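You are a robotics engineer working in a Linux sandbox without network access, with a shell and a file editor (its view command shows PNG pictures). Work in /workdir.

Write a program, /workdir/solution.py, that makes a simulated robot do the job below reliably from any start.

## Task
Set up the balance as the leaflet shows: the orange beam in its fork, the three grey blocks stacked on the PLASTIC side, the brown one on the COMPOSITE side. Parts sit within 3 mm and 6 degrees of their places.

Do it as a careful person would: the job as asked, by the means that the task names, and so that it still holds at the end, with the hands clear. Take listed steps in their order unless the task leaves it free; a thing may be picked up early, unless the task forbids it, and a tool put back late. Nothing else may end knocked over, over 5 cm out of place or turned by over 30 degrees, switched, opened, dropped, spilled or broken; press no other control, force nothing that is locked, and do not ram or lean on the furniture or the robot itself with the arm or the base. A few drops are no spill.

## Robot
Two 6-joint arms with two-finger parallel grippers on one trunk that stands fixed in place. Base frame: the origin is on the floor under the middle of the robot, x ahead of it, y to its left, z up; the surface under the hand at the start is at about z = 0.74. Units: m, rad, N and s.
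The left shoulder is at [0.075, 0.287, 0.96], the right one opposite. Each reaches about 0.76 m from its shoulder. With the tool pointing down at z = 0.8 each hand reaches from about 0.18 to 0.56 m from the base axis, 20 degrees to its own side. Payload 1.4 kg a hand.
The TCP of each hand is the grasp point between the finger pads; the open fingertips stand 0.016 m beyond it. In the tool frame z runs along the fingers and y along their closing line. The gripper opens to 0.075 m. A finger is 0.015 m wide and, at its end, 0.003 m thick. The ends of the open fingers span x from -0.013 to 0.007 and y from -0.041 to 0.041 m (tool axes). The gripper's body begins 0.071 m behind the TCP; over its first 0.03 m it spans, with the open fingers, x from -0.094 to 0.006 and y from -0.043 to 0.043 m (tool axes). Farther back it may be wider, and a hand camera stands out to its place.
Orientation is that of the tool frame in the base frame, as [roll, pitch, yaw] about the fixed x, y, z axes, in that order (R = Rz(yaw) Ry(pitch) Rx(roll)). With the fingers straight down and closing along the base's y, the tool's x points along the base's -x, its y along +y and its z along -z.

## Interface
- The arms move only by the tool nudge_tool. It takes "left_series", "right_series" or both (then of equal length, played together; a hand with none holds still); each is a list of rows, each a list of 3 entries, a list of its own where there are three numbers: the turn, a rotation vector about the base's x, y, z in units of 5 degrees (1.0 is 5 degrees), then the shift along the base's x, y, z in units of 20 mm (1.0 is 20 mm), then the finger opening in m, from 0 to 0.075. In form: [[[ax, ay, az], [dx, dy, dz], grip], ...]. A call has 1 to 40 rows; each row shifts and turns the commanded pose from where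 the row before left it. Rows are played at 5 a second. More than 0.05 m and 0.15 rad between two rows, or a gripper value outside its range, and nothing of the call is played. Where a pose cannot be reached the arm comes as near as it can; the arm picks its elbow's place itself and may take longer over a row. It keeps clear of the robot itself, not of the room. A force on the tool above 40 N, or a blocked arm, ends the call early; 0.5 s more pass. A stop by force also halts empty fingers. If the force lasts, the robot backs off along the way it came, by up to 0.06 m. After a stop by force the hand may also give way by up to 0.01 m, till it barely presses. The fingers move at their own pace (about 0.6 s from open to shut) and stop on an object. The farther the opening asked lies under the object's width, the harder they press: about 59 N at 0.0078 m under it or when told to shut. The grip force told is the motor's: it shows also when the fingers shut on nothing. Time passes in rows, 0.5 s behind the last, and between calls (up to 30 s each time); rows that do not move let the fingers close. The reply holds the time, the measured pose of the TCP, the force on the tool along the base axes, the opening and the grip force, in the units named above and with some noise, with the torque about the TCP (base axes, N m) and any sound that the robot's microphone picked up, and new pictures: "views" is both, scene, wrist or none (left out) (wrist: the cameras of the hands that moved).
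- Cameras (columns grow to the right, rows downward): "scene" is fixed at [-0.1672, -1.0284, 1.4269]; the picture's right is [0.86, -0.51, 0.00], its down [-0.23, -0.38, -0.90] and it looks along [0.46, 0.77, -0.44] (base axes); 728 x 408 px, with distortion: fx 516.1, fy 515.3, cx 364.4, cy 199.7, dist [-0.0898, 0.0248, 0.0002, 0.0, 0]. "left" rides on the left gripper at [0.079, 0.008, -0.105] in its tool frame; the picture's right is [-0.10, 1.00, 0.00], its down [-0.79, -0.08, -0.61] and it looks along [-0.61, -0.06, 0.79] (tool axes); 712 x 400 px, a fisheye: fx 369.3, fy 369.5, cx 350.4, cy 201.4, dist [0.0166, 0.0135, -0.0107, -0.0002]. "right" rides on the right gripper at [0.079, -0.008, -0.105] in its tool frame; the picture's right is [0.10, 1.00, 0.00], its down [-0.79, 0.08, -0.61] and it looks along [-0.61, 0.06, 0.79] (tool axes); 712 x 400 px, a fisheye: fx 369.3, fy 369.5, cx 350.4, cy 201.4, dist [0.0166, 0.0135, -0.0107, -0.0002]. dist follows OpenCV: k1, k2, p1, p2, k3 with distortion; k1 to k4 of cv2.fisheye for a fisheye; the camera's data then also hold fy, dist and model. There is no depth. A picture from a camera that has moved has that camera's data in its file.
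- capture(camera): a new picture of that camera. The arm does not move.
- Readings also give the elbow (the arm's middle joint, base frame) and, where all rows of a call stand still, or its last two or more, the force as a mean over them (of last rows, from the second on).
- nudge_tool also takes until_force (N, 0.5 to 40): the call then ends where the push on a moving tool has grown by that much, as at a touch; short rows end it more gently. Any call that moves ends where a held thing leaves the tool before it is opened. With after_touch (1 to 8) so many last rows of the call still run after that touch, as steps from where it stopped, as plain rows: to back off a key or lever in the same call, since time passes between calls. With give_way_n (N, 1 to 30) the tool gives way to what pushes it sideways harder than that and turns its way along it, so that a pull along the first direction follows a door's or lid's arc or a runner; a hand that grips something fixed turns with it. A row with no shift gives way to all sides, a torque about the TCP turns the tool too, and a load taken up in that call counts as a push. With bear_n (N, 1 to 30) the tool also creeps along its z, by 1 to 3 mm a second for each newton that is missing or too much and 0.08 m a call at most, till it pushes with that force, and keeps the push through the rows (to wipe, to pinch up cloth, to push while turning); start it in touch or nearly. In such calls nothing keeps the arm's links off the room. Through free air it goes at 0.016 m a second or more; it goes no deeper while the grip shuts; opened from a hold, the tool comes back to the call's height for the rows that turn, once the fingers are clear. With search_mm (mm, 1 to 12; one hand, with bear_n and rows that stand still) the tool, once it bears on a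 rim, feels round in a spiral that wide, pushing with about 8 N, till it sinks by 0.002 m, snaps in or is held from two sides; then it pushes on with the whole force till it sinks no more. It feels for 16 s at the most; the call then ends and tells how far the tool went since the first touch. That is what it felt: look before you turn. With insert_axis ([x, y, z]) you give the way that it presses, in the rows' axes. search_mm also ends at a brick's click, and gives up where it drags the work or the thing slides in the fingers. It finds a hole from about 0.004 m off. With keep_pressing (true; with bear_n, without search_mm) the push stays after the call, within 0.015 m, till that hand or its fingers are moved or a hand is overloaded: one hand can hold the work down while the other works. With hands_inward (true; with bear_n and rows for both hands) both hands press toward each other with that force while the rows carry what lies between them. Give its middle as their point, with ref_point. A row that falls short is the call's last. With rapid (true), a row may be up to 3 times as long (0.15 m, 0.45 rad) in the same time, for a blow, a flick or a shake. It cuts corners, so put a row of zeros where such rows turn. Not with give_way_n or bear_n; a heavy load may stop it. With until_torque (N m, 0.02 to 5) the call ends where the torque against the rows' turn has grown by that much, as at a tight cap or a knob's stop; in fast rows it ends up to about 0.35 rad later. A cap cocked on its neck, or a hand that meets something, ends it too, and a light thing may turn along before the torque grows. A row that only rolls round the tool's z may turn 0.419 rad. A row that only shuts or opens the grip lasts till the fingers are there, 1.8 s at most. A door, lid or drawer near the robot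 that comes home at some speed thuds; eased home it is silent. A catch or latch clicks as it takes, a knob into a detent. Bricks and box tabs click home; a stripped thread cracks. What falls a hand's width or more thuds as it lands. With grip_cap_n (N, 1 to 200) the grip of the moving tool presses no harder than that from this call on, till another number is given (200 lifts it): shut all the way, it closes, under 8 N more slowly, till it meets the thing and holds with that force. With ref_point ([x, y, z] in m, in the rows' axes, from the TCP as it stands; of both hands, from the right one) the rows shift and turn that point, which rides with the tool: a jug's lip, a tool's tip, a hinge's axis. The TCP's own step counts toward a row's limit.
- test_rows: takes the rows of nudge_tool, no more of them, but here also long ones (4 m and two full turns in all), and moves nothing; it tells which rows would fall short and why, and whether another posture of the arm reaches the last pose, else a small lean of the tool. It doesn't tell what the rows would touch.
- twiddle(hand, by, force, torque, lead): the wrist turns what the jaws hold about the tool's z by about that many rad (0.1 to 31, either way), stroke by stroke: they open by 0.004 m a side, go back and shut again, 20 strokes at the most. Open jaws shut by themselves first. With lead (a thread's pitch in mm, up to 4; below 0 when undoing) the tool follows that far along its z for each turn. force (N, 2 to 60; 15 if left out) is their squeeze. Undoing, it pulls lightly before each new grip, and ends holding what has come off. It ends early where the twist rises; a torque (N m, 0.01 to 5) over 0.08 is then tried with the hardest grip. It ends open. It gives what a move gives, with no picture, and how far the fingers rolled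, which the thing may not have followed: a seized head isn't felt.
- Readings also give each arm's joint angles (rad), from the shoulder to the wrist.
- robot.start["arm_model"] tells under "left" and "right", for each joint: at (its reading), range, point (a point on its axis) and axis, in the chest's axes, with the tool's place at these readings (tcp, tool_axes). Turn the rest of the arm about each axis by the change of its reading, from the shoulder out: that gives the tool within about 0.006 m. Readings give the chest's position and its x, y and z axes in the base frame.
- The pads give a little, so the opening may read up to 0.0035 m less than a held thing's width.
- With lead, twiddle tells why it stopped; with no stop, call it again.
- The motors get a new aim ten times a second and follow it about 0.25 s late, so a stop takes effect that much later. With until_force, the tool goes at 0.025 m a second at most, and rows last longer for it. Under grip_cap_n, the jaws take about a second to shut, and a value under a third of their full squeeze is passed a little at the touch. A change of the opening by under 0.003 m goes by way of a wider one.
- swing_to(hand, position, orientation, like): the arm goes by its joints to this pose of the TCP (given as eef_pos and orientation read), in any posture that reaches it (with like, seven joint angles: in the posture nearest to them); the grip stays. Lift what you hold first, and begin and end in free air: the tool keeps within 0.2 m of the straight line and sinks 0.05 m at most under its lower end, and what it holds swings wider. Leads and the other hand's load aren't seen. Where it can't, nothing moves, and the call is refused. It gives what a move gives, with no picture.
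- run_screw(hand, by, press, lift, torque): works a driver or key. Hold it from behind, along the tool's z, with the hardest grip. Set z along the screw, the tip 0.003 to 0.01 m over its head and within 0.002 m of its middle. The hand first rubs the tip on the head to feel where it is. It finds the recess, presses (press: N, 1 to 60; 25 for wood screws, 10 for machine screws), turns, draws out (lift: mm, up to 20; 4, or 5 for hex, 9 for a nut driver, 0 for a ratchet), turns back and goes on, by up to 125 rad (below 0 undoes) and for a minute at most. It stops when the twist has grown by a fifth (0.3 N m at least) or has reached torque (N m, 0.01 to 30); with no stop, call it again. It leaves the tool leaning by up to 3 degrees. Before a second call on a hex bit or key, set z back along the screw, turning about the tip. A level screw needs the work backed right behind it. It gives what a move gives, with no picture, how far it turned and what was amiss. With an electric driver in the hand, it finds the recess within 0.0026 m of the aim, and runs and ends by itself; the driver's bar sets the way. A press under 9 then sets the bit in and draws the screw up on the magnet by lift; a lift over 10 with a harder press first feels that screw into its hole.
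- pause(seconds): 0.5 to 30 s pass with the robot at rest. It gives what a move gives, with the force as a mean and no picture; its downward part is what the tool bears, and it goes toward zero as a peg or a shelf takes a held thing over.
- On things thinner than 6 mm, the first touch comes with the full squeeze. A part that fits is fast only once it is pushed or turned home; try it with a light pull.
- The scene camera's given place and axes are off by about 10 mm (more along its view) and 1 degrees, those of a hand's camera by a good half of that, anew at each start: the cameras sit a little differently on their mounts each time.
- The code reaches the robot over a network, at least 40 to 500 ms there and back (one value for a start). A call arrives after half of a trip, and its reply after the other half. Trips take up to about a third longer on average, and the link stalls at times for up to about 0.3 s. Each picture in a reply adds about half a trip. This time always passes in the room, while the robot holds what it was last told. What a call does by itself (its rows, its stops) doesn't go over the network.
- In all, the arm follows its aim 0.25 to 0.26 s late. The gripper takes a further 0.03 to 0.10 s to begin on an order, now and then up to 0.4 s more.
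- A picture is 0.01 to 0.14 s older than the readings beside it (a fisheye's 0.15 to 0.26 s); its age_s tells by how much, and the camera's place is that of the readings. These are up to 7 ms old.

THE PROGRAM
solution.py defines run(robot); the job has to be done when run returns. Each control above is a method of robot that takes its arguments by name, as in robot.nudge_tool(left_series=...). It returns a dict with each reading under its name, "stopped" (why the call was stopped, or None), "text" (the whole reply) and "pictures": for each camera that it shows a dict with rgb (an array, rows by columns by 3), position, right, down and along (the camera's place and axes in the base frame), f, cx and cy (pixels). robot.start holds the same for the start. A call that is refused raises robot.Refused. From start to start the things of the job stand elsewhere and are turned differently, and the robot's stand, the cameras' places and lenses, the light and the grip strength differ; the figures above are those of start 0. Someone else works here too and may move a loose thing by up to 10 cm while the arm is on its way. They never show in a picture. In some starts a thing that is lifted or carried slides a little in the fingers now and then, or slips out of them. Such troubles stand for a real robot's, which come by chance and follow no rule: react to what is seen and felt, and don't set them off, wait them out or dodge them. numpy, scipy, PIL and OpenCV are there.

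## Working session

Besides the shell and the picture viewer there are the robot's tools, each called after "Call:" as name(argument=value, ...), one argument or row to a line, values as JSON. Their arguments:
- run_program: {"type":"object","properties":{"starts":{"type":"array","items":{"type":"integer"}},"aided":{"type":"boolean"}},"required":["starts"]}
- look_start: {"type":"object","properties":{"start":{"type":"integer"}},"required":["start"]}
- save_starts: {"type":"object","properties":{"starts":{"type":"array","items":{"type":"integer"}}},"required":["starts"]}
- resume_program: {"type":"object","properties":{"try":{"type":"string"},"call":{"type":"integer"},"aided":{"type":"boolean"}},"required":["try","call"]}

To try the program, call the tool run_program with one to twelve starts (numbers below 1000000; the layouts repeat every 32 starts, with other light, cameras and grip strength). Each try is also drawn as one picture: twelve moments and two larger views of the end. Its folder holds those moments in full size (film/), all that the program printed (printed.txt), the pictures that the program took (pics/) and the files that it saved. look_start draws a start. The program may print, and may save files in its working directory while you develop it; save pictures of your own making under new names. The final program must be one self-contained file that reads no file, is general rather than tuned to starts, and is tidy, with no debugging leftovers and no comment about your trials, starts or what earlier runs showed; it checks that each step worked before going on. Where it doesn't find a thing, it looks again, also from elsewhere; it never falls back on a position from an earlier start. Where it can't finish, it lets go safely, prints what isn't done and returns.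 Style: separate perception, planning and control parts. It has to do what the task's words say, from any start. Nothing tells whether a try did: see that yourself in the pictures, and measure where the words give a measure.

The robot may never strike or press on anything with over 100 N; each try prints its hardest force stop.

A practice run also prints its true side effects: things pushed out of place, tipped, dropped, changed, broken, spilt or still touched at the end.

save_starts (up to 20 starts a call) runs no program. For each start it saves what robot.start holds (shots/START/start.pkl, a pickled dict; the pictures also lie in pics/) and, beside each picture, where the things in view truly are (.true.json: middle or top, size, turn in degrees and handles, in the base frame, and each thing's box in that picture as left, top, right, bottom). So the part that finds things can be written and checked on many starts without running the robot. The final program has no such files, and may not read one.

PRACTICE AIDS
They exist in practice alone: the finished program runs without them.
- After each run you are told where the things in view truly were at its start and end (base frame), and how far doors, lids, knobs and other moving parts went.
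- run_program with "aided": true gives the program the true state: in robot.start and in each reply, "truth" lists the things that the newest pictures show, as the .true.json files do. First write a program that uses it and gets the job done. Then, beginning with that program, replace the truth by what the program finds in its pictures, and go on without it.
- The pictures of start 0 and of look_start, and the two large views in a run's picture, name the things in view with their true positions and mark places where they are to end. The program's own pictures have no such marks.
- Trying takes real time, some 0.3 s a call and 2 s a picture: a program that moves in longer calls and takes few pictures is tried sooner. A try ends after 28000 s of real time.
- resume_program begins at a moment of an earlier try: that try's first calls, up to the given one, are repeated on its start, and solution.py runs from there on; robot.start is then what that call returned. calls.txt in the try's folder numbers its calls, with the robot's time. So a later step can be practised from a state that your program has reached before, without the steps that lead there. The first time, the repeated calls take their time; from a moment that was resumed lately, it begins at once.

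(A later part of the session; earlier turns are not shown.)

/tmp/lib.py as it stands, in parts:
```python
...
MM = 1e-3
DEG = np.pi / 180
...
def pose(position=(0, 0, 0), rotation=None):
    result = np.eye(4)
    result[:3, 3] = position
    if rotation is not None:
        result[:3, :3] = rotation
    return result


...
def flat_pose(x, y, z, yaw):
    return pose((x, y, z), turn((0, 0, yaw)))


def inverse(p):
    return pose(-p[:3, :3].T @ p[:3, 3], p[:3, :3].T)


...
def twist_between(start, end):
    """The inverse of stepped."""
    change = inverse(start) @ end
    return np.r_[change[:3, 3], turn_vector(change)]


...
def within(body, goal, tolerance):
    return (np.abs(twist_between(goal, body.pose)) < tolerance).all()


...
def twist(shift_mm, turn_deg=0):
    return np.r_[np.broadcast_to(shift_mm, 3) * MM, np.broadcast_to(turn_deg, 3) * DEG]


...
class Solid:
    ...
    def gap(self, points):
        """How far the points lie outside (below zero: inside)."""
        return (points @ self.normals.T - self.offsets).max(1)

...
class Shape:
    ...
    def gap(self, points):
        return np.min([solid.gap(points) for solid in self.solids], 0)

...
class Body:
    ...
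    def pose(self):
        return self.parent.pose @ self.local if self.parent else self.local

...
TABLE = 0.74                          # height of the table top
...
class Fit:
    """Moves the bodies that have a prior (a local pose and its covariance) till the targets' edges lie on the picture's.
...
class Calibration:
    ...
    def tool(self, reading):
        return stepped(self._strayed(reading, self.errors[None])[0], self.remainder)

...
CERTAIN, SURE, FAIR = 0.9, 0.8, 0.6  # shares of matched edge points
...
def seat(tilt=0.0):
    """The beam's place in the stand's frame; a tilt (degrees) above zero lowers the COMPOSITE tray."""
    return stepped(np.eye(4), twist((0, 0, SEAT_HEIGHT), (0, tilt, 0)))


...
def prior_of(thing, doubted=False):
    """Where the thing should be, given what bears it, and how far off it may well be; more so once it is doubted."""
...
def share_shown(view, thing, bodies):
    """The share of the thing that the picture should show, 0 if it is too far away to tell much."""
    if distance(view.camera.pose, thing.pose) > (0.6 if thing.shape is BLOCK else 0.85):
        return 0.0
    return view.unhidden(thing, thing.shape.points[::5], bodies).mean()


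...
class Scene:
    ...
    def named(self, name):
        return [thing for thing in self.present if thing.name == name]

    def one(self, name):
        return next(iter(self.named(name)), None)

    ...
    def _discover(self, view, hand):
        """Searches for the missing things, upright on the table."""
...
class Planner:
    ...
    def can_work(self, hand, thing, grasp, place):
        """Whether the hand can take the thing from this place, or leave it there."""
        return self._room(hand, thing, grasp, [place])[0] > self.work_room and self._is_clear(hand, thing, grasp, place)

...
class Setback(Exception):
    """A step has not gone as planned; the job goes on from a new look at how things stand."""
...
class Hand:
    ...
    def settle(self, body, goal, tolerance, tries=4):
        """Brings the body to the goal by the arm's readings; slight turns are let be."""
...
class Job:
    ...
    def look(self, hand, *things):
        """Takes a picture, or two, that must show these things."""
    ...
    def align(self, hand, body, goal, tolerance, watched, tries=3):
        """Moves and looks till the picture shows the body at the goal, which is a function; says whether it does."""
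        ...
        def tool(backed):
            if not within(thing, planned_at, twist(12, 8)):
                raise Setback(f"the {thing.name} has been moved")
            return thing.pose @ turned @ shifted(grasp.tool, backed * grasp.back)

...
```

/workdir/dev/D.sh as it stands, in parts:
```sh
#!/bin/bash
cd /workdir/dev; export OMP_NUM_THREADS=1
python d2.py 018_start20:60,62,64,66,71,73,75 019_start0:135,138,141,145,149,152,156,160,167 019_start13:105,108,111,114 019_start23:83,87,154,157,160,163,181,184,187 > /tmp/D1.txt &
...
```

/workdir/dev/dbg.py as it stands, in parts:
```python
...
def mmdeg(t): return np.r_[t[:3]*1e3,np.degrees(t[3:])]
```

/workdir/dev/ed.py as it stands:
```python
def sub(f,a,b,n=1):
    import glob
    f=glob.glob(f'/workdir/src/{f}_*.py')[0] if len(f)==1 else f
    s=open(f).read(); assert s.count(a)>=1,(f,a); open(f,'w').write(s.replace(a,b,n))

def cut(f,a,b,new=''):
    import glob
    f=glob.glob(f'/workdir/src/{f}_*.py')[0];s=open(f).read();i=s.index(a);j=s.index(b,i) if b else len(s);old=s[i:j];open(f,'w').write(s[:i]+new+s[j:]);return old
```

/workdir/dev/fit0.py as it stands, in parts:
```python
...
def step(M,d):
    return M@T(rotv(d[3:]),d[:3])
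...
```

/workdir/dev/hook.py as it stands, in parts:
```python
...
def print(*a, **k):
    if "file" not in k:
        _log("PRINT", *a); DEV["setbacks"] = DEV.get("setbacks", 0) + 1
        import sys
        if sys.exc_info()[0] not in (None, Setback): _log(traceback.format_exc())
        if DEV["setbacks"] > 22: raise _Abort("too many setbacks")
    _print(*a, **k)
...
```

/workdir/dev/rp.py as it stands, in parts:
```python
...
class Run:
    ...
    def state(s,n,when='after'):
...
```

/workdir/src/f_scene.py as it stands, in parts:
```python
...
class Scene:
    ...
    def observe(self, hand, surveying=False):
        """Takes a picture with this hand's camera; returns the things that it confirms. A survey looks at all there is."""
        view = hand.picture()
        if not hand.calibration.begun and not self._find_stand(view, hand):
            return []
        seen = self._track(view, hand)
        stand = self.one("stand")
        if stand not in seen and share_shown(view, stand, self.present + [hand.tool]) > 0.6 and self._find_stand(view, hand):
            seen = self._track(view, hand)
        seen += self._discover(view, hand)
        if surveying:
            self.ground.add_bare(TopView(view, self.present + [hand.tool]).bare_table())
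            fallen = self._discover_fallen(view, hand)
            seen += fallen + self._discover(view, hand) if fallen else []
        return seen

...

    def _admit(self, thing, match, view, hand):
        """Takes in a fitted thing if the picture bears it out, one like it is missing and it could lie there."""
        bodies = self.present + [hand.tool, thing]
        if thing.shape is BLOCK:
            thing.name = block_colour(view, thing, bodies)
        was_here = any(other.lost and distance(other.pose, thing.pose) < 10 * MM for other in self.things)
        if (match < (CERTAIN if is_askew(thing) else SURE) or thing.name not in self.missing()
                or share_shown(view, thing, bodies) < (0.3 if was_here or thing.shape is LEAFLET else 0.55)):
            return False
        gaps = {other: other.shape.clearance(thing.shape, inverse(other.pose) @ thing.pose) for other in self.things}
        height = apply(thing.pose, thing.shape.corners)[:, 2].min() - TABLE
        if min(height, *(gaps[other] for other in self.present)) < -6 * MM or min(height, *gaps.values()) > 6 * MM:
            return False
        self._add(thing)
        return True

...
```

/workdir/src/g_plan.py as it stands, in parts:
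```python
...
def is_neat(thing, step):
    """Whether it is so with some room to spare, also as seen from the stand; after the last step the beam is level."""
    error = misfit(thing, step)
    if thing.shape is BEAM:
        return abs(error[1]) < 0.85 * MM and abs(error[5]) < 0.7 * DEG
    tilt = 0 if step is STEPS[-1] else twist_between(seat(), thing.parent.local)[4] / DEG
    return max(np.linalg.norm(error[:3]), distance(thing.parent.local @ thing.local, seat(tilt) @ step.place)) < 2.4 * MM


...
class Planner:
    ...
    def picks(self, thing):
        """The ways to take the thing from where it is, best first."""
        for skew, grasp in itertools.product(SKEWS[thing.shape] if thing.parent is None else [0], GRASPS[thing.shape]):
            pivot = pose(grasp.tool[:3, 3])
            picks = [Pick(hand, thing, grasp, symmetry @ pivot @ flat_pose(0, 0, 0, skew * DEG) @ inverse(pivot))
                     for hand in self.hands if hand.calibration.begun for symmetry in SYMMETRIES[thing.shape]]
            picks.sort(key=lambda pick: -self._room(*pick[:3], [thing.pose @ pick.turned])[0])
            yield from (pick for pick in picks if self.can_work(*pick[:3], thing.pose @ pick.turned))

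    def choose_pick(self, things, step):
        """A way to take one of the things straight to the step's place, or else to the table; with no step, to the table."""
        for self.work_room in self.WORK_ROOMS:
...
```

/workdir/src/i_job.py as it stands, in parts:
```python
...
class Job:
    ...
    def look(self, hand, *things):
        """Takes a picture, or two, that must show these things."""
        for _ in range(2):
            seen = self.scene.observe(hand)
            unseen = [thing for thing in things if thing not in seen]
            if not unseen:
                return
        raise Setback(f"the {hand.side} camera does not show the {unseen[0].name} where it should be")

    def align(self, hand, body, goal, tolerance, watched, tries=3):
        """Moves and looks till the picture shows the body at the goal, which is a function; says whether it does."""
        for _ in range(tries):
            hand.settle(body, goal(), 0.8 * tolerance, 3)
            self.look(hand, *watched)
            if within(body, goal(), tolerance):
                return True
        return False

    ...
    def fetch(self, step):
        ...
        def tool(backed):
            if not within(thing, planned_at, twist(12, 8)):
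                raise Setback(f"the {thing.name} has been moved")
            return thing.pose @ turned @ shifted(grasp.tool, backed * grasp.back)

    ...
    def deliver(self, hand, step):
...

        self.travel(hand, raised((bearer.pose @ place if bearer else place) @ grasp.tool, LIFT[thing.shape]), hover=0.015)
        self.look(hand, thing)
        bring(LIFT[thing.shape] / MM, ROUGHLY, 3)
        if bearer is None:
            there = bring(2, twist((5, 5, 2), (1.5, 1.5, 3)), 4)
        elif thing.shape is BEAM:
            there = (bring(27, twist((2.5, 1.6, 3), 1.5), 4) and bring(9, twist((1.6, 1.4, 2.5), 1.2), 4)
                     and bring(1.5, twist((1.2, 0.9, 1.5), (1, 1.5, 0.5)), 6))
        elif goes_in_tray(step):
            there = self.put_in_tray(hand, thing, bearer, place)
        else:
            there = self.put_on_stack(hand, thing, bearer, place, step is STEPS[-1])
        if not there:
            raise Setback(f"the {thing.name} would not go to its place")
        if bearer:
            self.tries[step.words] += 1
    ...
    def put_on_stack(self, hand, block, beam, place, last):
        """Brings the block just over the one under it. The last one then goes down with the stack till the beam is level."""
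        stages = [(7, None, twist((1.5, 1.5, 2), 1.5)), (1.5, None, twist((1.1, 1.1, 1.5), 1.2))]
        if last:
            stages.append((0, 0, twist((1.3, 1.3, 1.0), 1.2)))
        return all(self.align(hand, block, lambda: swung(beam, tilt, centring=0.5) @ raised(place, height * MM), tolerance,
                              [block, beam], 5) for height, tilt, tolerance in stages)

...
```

```bash
cd /workdir && cp -r src bak/src_9 && python - <<'EOF'
import sys; sys.path.insert(0,'/workdir/dev')
from ed import *
sub('g',"""            yield from (pick for pick in picks if self.can_work(*pick[:3], thing.pose @ pick.turned))
""","""            yield from (pick for pick in picks if self.can_work(*pick[:3], thing.pose @ pick.turned)
                        and (skew == 0 or self.work_room == self.WORK_ROOMS[-1]
                             or self.gap(thing.shape, (thing.pose @ pick.turned)[None], thing, table=False) > 5 * MM))
""")
sub('g','''        """The ways to take the thing from where it is, best first."""''','''        """The ways to take the thing from where it is, best first. Only as a last resort may it swing against another."""''')
sub('g',"seat(tilt) @ step.place)) < 2.4 * MM","seat(tilt) @ step.place)) < 2.2 * MM")
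sub('f',"""        seen += self._discover(view, hand)
        if surveying:""","""        self._track_leaflet(view, hand)
        seen += self._discover(view, hand)
        if surveying:""")
sub('f',"""    def _admit(self""",'''    def _track_leaflet(self, view, hand):
        """Refits the leaflet by itself, as its outline is too faint to tell the hand's pose by."""
        bodies = self.present + [hand.tool]
        for leaflet in self.named("leaflet"):
            before = leaflet.local
            if (share_shown(view, leaflet, bodies) > 0.3
                    and Fit(view, [leaflet], bodies, {leaflet: prior_of(leaflet)}, 40).match[leaflet] < SURE):
                leaflet.local = before

    def _admit(self''')
sub('i',"""            if not unseen:
                return
        raise""","""            if not unseen:
                return
            if unseen[0].lost:
                raise Setback(f"the {unseen[0].name} is no longer where it was")
        raise""")
sub('i','''        """Moves and looks till the picture shows the body at the goal, which is a function; says whether it does."""
        for _ in range(tries):
            hand.settle(body, goal(), 0.8 * tolerance, 3)
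            self.look(hand, *watched)
            if within(body, goal(), tolerance):''','''        """Moves and looks till the picture shows the body at the goal, which is a function; says whether it does."""
        for leeway in 1 + 0.1 * np.arange(tries):
            hand.settle(body, goal(), 0.8 * tolerance, 3)
            self.look(hand, *watched)
            if within(body, goal(), leeway * tolerance):''')
sub('i',"""        stages = [(7, None, twist((1.5, 1.5, 2), 1.5)), (1.5, None, twist((1.1, 1.1, 1.5), 1.2))]
        if last:
            stages.append((0, 0, twist((1.3, 1.3, 1.0), 1.2)))
""","""        stages = [(7, None, twist((1.5, 1.5, 2), 1.5)), (0.8, None, twist(0.9, 1.2))]
        if last:
            stages.append((0, 0, twist((0.9, 0.9, 0.8), 1.2)))
""")
sub('i',"[block, beam], 5) for height, tilt, tolerance in stages)","[block, beam], 6) for height, tilt, tolerance in stages)")
sub('i',"twist((1.2, 0.9, 1.5), (1, 1.5, 0.5)), 6)","twist((1.1, 0.6, 1.3), (1, 1.5, 0.5)), 7)")
sub('i',"""            raise Setback(f"the {thing.name} has been moved")
        self.align(hand, hand.tool, lambda: tool(1)""","""            raise Setback(f"the {thing.name} is no longer where it was")
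        self.align(hand, hand.tool, lambda: tool(1)""")
EOF
cd dev; export OMP_NUM_THREADS=1; cat > lf5.py <<'EOF'
from rp import *
for run in sys.argv[1:]:
    R=Run(run);cur=None;out=[];t0=time.time()
    S=next(t for o in R.obs for t in (o['truth'] or []) if 'stand' in t['name']);L=next(t for o in R.obs for t in (o['truth'] or []) if 'leaflet' in t['name'])
    for o in R.obs:
        sc,h=R.state(o['n']);l=sc.one('leaflet')
        if not l: continue
        T=flat_pose(*S['centre'][:2],TABLE,S['yaw']*DEG)@inverse(sc.one('stand').pose);true=inverse(T)@flat_pose(*L['centre'][:2],TABLE,L['yaw']*DEG)@pose((0,-.091,0))
        if cur is not None: l.local=cur
        sc._track_leaflet(R.view,h)
        if l.local is not cur: e=mmdeg(twist_between(true,l.pose));out.append('%d:%d,%d'%(o['n'],round(e[0]),round(e[1])))
        cur=l.local
    print(run,' '.join(out[:40]),'%.0fs'%(time.time()-t0))
EOF
python lf5.py 021_start32 021_start36 020_start57 & python lf5.py 020_start47 021_start39 021_start63; wait
```

```text
021_start32 8:7,0 10:12,0 13:5,0 15:9,5 17:7,0 31:8,-5 48:13,-5 61:6,-2 65:0,4 67:1,6 69:1,6 74:-8,13 121:9,8 148:13,7 163:-3,-8 178:8,4 4s
021_start36 15:7,0 17:3,1 77:19,14 159:2,4 161:7,13 166:14,20 3s
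020_start57 10:17,4 15:4,1 17:7,1 50:18,7 52:22,12 62:24,16 121:9,2 123:8,8 125:24,12 128:18,7 137:31,8 141:20,1 144:25,7 147:33,7 149:50,15 152:49,11 205:48,13 207:64,25 216:61,40 220:57,36 224:54,33 226:53,32 229:49,34 4s
020_start47 10:5,0 15:5,0 17:8,0 23:-8,-15 34:6,-4 53:7,7 58:26,24 61:16,16 150:16,-1 157:32,5 160:41,26 179:29,16 182:8,-1 4s
021_start39 10:6,0 15:7,0 17:11,0 43:14,-5 67:18,3 69:20,4 75:23,7 77:14,5 84:16,-2 113:20,-5 116:23,-5 134:25,-5 137:16,-1 139:25,2 148:14,5 165:3,4 179:-7,0 181:-13,0 189:12,-2 196:2,-11 239:5,-3 250:15,0 252:16,-1 254:16,0 263:17,1 266:-2,-13 281:-8,3 283:-17,8 288:-24,12 290:-18,4 297:-17,2 314:-4,-15 328:10,-2 6s
021_start63 10:8,2 13:1,1 15:5,2 17:3,2 54:13,4 59:14,2 61:25,6 63:34,11 66:26,7 92:17,1 147:11,-1 157:8,0 3s
```

```bash
cd /workdir; grep -n "_track_leaflet" -r src; cat build.sh; wc -l src/*; cat src/f_scene*
```

```text
src/f_scene.py:150:        self._track_leaflet(view, hand)
src/f_scene.py:219:    def _track_leaflet(self, view, hand):
#!/bin/bash
cd /workdir; cat src/*.py > solution.py
if [ "$1" != final ]; then cat dev/hook.py >> solution.py; fi
for f in "${@:2}"; do cat $f >> solution.py; done
python -m py_compile solution.py && wc -l solution.py
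   222 src/a_geometry.py
    66 src/b_shapes.py
   173 src/c_camera.py
   160 src/d_search.py
   125 src/e_arm.py
   270 src/f_scene.py
   330 src/g_plan.py
   166 src/h_hand.py
   355 src/i_job.py
  1867 total


# ======================================================================================================================
# Perception: the state of the job, kept up to date from picture to picture
# ======================================================================================================================

SHAPES = {"stand": STAND, "leaflet": LEAFLET, "beam": BEAM, "brown": BLOCK, "grey": BLOCK}
WANTED = {"stand": 1, "leaflet": 1, "beam": 1, "brown": 1, "grey": 3}
CERTAIN, SURE, FAIR = 0.9, 0.8, 0.6  # shares of matched edge points
ALL_YAWS = np.arange(0, 180, 6) * DEG


def seat(tilt=0.0):
    """The beam's place in the stand's frame; a tilt (degrees) above zero lowers the COMPOSITE tray."""
    return stepped(np.eye(4), twist((0, 0, SEAT_HEIGHT), (0, tilt, 0)))


def tray_place(end, level=0):
    """A block's place in the beam's frame, on the tray at this end (1 or -1) with so many blocks under it."""
    return flat_pose(end * TRAY_ARM * MM, 0, (TRAY_FLOOR + BLOCK_SIZE[2] * (level + 0.5)) * MM, np.pi / 2)


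def lying_flat(local):
    """A block's pose in the beam's frame, brought flat onto the nearest level of a stack."""
    level = max(0, round((local[2, 3] / MM - TRAY_FLOOR) / BLOCK_SIZE[2] - 0.5))
    return flat_pose(*local[:2, 3], tray_place(1, level)[2, 3], yaw_of(local))


def flat_on_table(thing):
    return thing.shape.on_table(*thing.pose[:2, 3], yaw_of(thing.pose))


def is_askew(thing):
    """Whether a loose thing lies other than upright on the table, as it may after a fall."""
    return thing.parent is None and not within(thing, flat_on_table(thing), twist(5, 3))


def prior_of(thing, doubted=False):
    """Where the thing should be, given what bears it, and how far off it may well be; more so once it is doubted."""
    if is_askew(thing):
        return thing.local, spread(4, 3) if doubted else spread(1.5, 1)
    if thing.parent is None:
        return flat_on_table(thing), spread((6, 6, 0.1), (0.05, 0.05, 5))
    if thing.parent.shape is STAND:
        return seat(), spread((0.7, 2.5, 0.5), (0.5, 4, 1.9))
    if thing.parent.shape is BEAM:
        play = 4 if doubted else 0.7
        return lying_flat(thing.local), spread((play, play, 0.2), (0.2, 0.2, play))
    return thing.local, carried_over(spread((5, 1, 5), (1.5, 6, 1.5)) if doubted else spread(0.35, 0.35), thing.local)


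def share_shown(view, thing, bodies):
    """The share of the thing that the picture should show, 0 if it is too far away to tell much."""
    if distance(view.camera.pose, thing.pose) > (0.6 if thing.shape is BLOCK else 0.85):
        return 0.0
    return view.unhidden(thing, thing.shape.points[::5], bodies).mean()


class Ground:
    """The rectangle of table that is known to be there: under the things found, and as far out as it was seen bare."""

    CELL, MIDDLE = 0.01, 150

    def __init__(self, frame):
        self.frame = frame
        self.bare = np.zeros((2 * self.MIDDLE, 2 * self.MIDDLE), bool)
        self.box = np.full((2, 2), self.MIDDLE)

    @property
    def bounds(self):
        """The low and the high corner, in the ground's frame."""
        return (self.box - self.MIDDLE) * self.CELL

    def _cells(self, points):
        return np.round(apply(inverse(self.frame), points)[:, :2] / self.CELL).astype(int) + self.MIDDLE

    def add_thing(self, thing):
        cells = np.vstack([self.box, self._cells(apply(thing.pose, thing.shape.corners))])
        self.box = np.array([cells.min(0), cells.max(0)])

    def add_bare(self, points):
        self.bare[tuple(self._cells(points).T)] = True
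        for axis, (end, way) in itertools.product((0, 1), enumerate((-1, 1))):
            strips = np.moveaxis(self.bare, axis, 0)[:, slice(*self.box[:, 1 - axis])].mean(1)
            while strips[self.box[end, axis] + way * np.arange(2, 7)].max() > 0.7:
                self.box[end, axis] += way

    def insets(self, points, widened_to=None):
        """How far the points lie inside the left, near, right and far side; these may be moved out to take in more points."""
        corners = self.bounds if widened_to is None else np.vstack([self.bounds, apply(inverse(self.frame), widened_to)[:, :2]])
        flat = apply(inverse(self.frame), points)[..., :2]
        return np.concatenate([flat - corners.min(0), corners.max(0) - flat], -1)


class Scene:
    """The things found so far. Each one's parent is what bears it: the stand, the beam, a hand, or None for the table."""

    def __init__(self):
        self.things = []
        self.ground = None

    @property
    def present(self):
        return [thing for thing in self.things if not thing.lost]

    def named(self, name):
        return [thing for thing in self.present if thing.name == name]

    def one(self, name):
        return next(iter(self.named(name)), None)

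    def load_of(self, hand):
        return next((thing for thing in self.present if thing.parent is hand.tool), None)

    def covered(self, thing):
        """Whether another block lies on this one, which then shows too little of itself to be measured."""
        return any(other.parent is thing.parent and other.shape is thing.shape is BLOCK
                   and np.linalg.norm(other.pose[:3, 3] - thing.pose[:3, 3] - (0, 0, BLOCK_SIZE[2] * MM)) < 12 * MM
                   for other in self.present)

    def missing(self):
        return [name for name, count in WANTED.items() if len(self.named(name)) < count]

    def lose(self, thing):
        """Notes that the thing, and what it bore, is no longer where it was."""
        for other in [other for other in self.things if thing in other.lineage]:
            other.attach(None)
            other.lost = True

    @staticmethod
    def set_down(thing, bearer):
        """Notes that the thing, which hangs just over its bearer (None for the table), is let go."""
        thing.attach(bearer)
        if bearer is None:
            thing.local = flat_on_table(thing)
        elif thing.shape is BEAM:
            thing.local = flat_pose(0, thing.local[1, 3], SEAT_HEIGHT * MM, wrapped(2 * yaw_of(thing.local)) / 2)
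        else:
            thing.local = lying_flat(thing.local)

    def observe(self, hand, surveying=False):
        """Takes a picture with this hand's camera; returns the things that it confirms. A survey looks at all there is."""
        view = hand.picture()
        if not hand.calibration.begun and not self._find_stand(view, hand):
            return []
        seen = self._track(view, hand)
        stand = self.one("stand")
        if stand not in seen and share_shown(view, stand, self.present + [hand.tool]) > 0.6 and self._find_stand(view, hand):
            seen = self._track(view, hand)
        self._track_leaflet(view, hand)
        seen += self._discover(view, hand)
        if surveying:
            self.ground.add_bare(TopView(view, self.present + [hand.tool]).bare_table())
            fallen = self._discover_fallen(view, hand)
            seen += fallen + self._discover(view, hand) if fallen else []
        return seen

    def _add(self, thing):
        """Takes in a thing that was found on the table, in place of a lost one of its kind."""
        lost = [other for other in self.things if other.lost and other.name == thing.name]
        if lost:
            self.things.remove(min(lost, key=lambda other: distance(other.pose, thing.pose)))
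        self.things.append(thing)
        self.ground = self.ground or Ground(thing.pose)
        self.ground.add_thing(thing)

    def _find_stand(self, view, hand):
        """Searches for the stand, by which the hands' true poses are told."""
        for place in TopView(view, [hand.tool]).candidates(STAND, np.arange(0, 180, 10) * DEG, 1, 0.15):
            found, known, unfitted, fits = Body(STAND, place, name="stand"), self.one("stand"), hand.tool.local, []
            for x, yaw in itertools.product((0, -25, 25), (0, 180)):
                found.local, hand.tool.local = stepped(place, twist((x, 0, 0), (0, 0, yaw))), unfitted
                priors = {hand.tool: hand.calibration.prior(hand.reading), found: (found.local, spread((12, 12, 0.1), (0.05, 0.05, 6)))}
                fits += [Fit(view, [found], [found, hand.tool], priors, 60) for _ in range(2)]
            fit = max(fits, key=lambda fit: fit.merit)
            set_poses(fit.poses)
            if fit.match[found] < SURE or fit.seen[found] < 350:
                hand.tool.local = unfitted
                return False
            if known is None:
                self._add(found)
            elif hand.calibration.begun and distance(known.pose, found.pose) > 0.02:
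                known.local = found.local
            else:
                hand.tool.local = known.pose @ inverse(found.pose) @ hand.tool.local
            return True
        return False

    def _track(self, view, hand):
        """Refits the things in view and the hand's pose, and marks the loose things that are plainly gone."""
        bodies = self.present + [hand.tool]
        before = {body: body.local for body in bodies}
        priors = {thing: prior_of(thing) for thing in self.present if thing.shape not in (STAND, LEAFLET)}
        priors[hand.tool] = hand.calibration.prior(hand.reading)
        targets = [thing for thing in self.present
                   if thing.shape is not LEAFLET and not self.covered(thing) and share_shown(view, thing, bodies) > 0.15]

        def fit_together(guesses):
            free = {body: prior for body, prior in priors.items() if body in targets or body is hand.tool}
            return Fit(view, targets, bodies, free, guesses)

        matches = fit_together(100).match if targets else {}
        for thing in sorted(targets, key=lambda thing: len(thing.lineage)):
            if thing in priors and (matches[thing] < SURE or thing.parent is None):
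                thing.local = before[thing]
                priors[thing] = prior_of(thing, doubted=True)
                matches[thing] = Fit(view, [thing], bodies, {thing: priors[thing]}, 200).match[thing]
            if matches[thing] < (SURE if is_askew(thing) else FAIR):
                thing.local = before[thing]
                targets.remove(thing)
                thing.lost = thing in priors and thing.parent is None and share_shown(view, thing, bodies) > 0.6
        if all(hand.tool in thing.lineage for thing in targets):
            hand.tool.local = before[hand.tool]
            return targets
        covariance = fit_together(0).covariance[hand.tool]
        hand.calibration.learn(hand.reading, hand.tool.local, covariance)
        return targets

    def _track_leaflet(self, view, hand):
        """Refits the leaflet by itself, as its outline is too faint to tell the hand's pose by."""
        bodies = self.present + [hand.tool]
        for leaflet in self.named("leaflet"):
            before = leaflet.local
            if (share_shown(view, leaflet, bodies) > 0.3
                    and Fit(view, [leaflet], bodies, {leaflet: prior_of(leaflet)}, 40).match[leaflet] < SURE):
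                leaflet.local = before

    def _admit(self, thing, match, view, hand):
        """Takes in a fitted thing if the picture bears it out, one like it is missing and it could lie there."""
        bodies = self.present + [hand.tool, thing]
        if thing.shape is BLOCK:
            thing.name = block_colour(view, thing, bodies)
        was_here = any(other.lost and distance(other.pose, thing.pose) < 10 * MM for other in self.things)
        if (match < (CERTAIN if is_askew(thing) else SURE) or thing.name not in self.missing()
                or share_shown(view, thing, bodies) < (0.3 if was_here or thing.shape is LEAFLET else 0.55)):
            return False
        gaps = {other: other.shape.clearance(thing.shape, inverse(other.pose) @ thing.pose) for other in self.things}
        height = apply(thing.pose, thing.shape.corners)[:, 2].min() - TABLE
        if min(height, *(gaps[other] for other in self.present)) < -6 * MM or min(height, *gaps.values()) > 6 * MM:
            return False
        self._add(thing)
        return True

    def _discover(self, view, hand):
        """Searches for the missing things, upright on the table."""
        found = []
        for name, yaws, count in (("leaflet", np.arange(-110, -69, 4) * DEG, 6), ("beam", ALL_YAWS, 2), ("grey", ALL_YAWS, 10)):
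            shape = SHAPES[name]
            if shape in map(SHAPES.get, self.missing()):
                places = [flat_on_table(thing) for thing in self.things if thing.lost and thing.shape is shape]
                for place in TopView(view, self.present + [hand.tool]).candidates(shape, yaws, count) + places:
                    thing = Body(shape, place, name=name)
                    fit = Fit(view, [thing], self.present + [hand.tool, thing], {thing: prior_of(thing)}, 40)
                    found += [thing] if self._admit(thing, fit.match[thing], view, hand) else []
        return found

    def _discover_fallen(self, view, hand):
        """Searches for the things that were lost, in any stance and also on top of others."""
        lost, fits = {thing.shape: thing.name for thing in self.things if thing.lost}, []
        top = TopView(view, self.named("leaflet") + [hand.tool], self.present if lost else [])
        for shape, name in lost.items():
            cells = top.grid(20)
            area = (self.ground.insets(cells).min(2) > 0.01) & (np.linalg.norm(cells - view.camera.pose[:3, 3], axis=2) < 0.45)
            for place in top.fallen_candidates(shape, area):
                thing = Body(shape, place, name=name)
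                for tilt in (12, 5):
                    fit = Fit(view, [thing], self.present + [hand.tool, thing], {thing: (thing.local, spread(7, tilt))}, 80)
                fits.append((fit.match[thing] + fit.merit / 1000, fit.match[thing], thing))
        fits.sort(key=lambda fit: -fit[0])
        return [thing for _, match, thing in fits if self._admit(thing, match, view, hand)]
```

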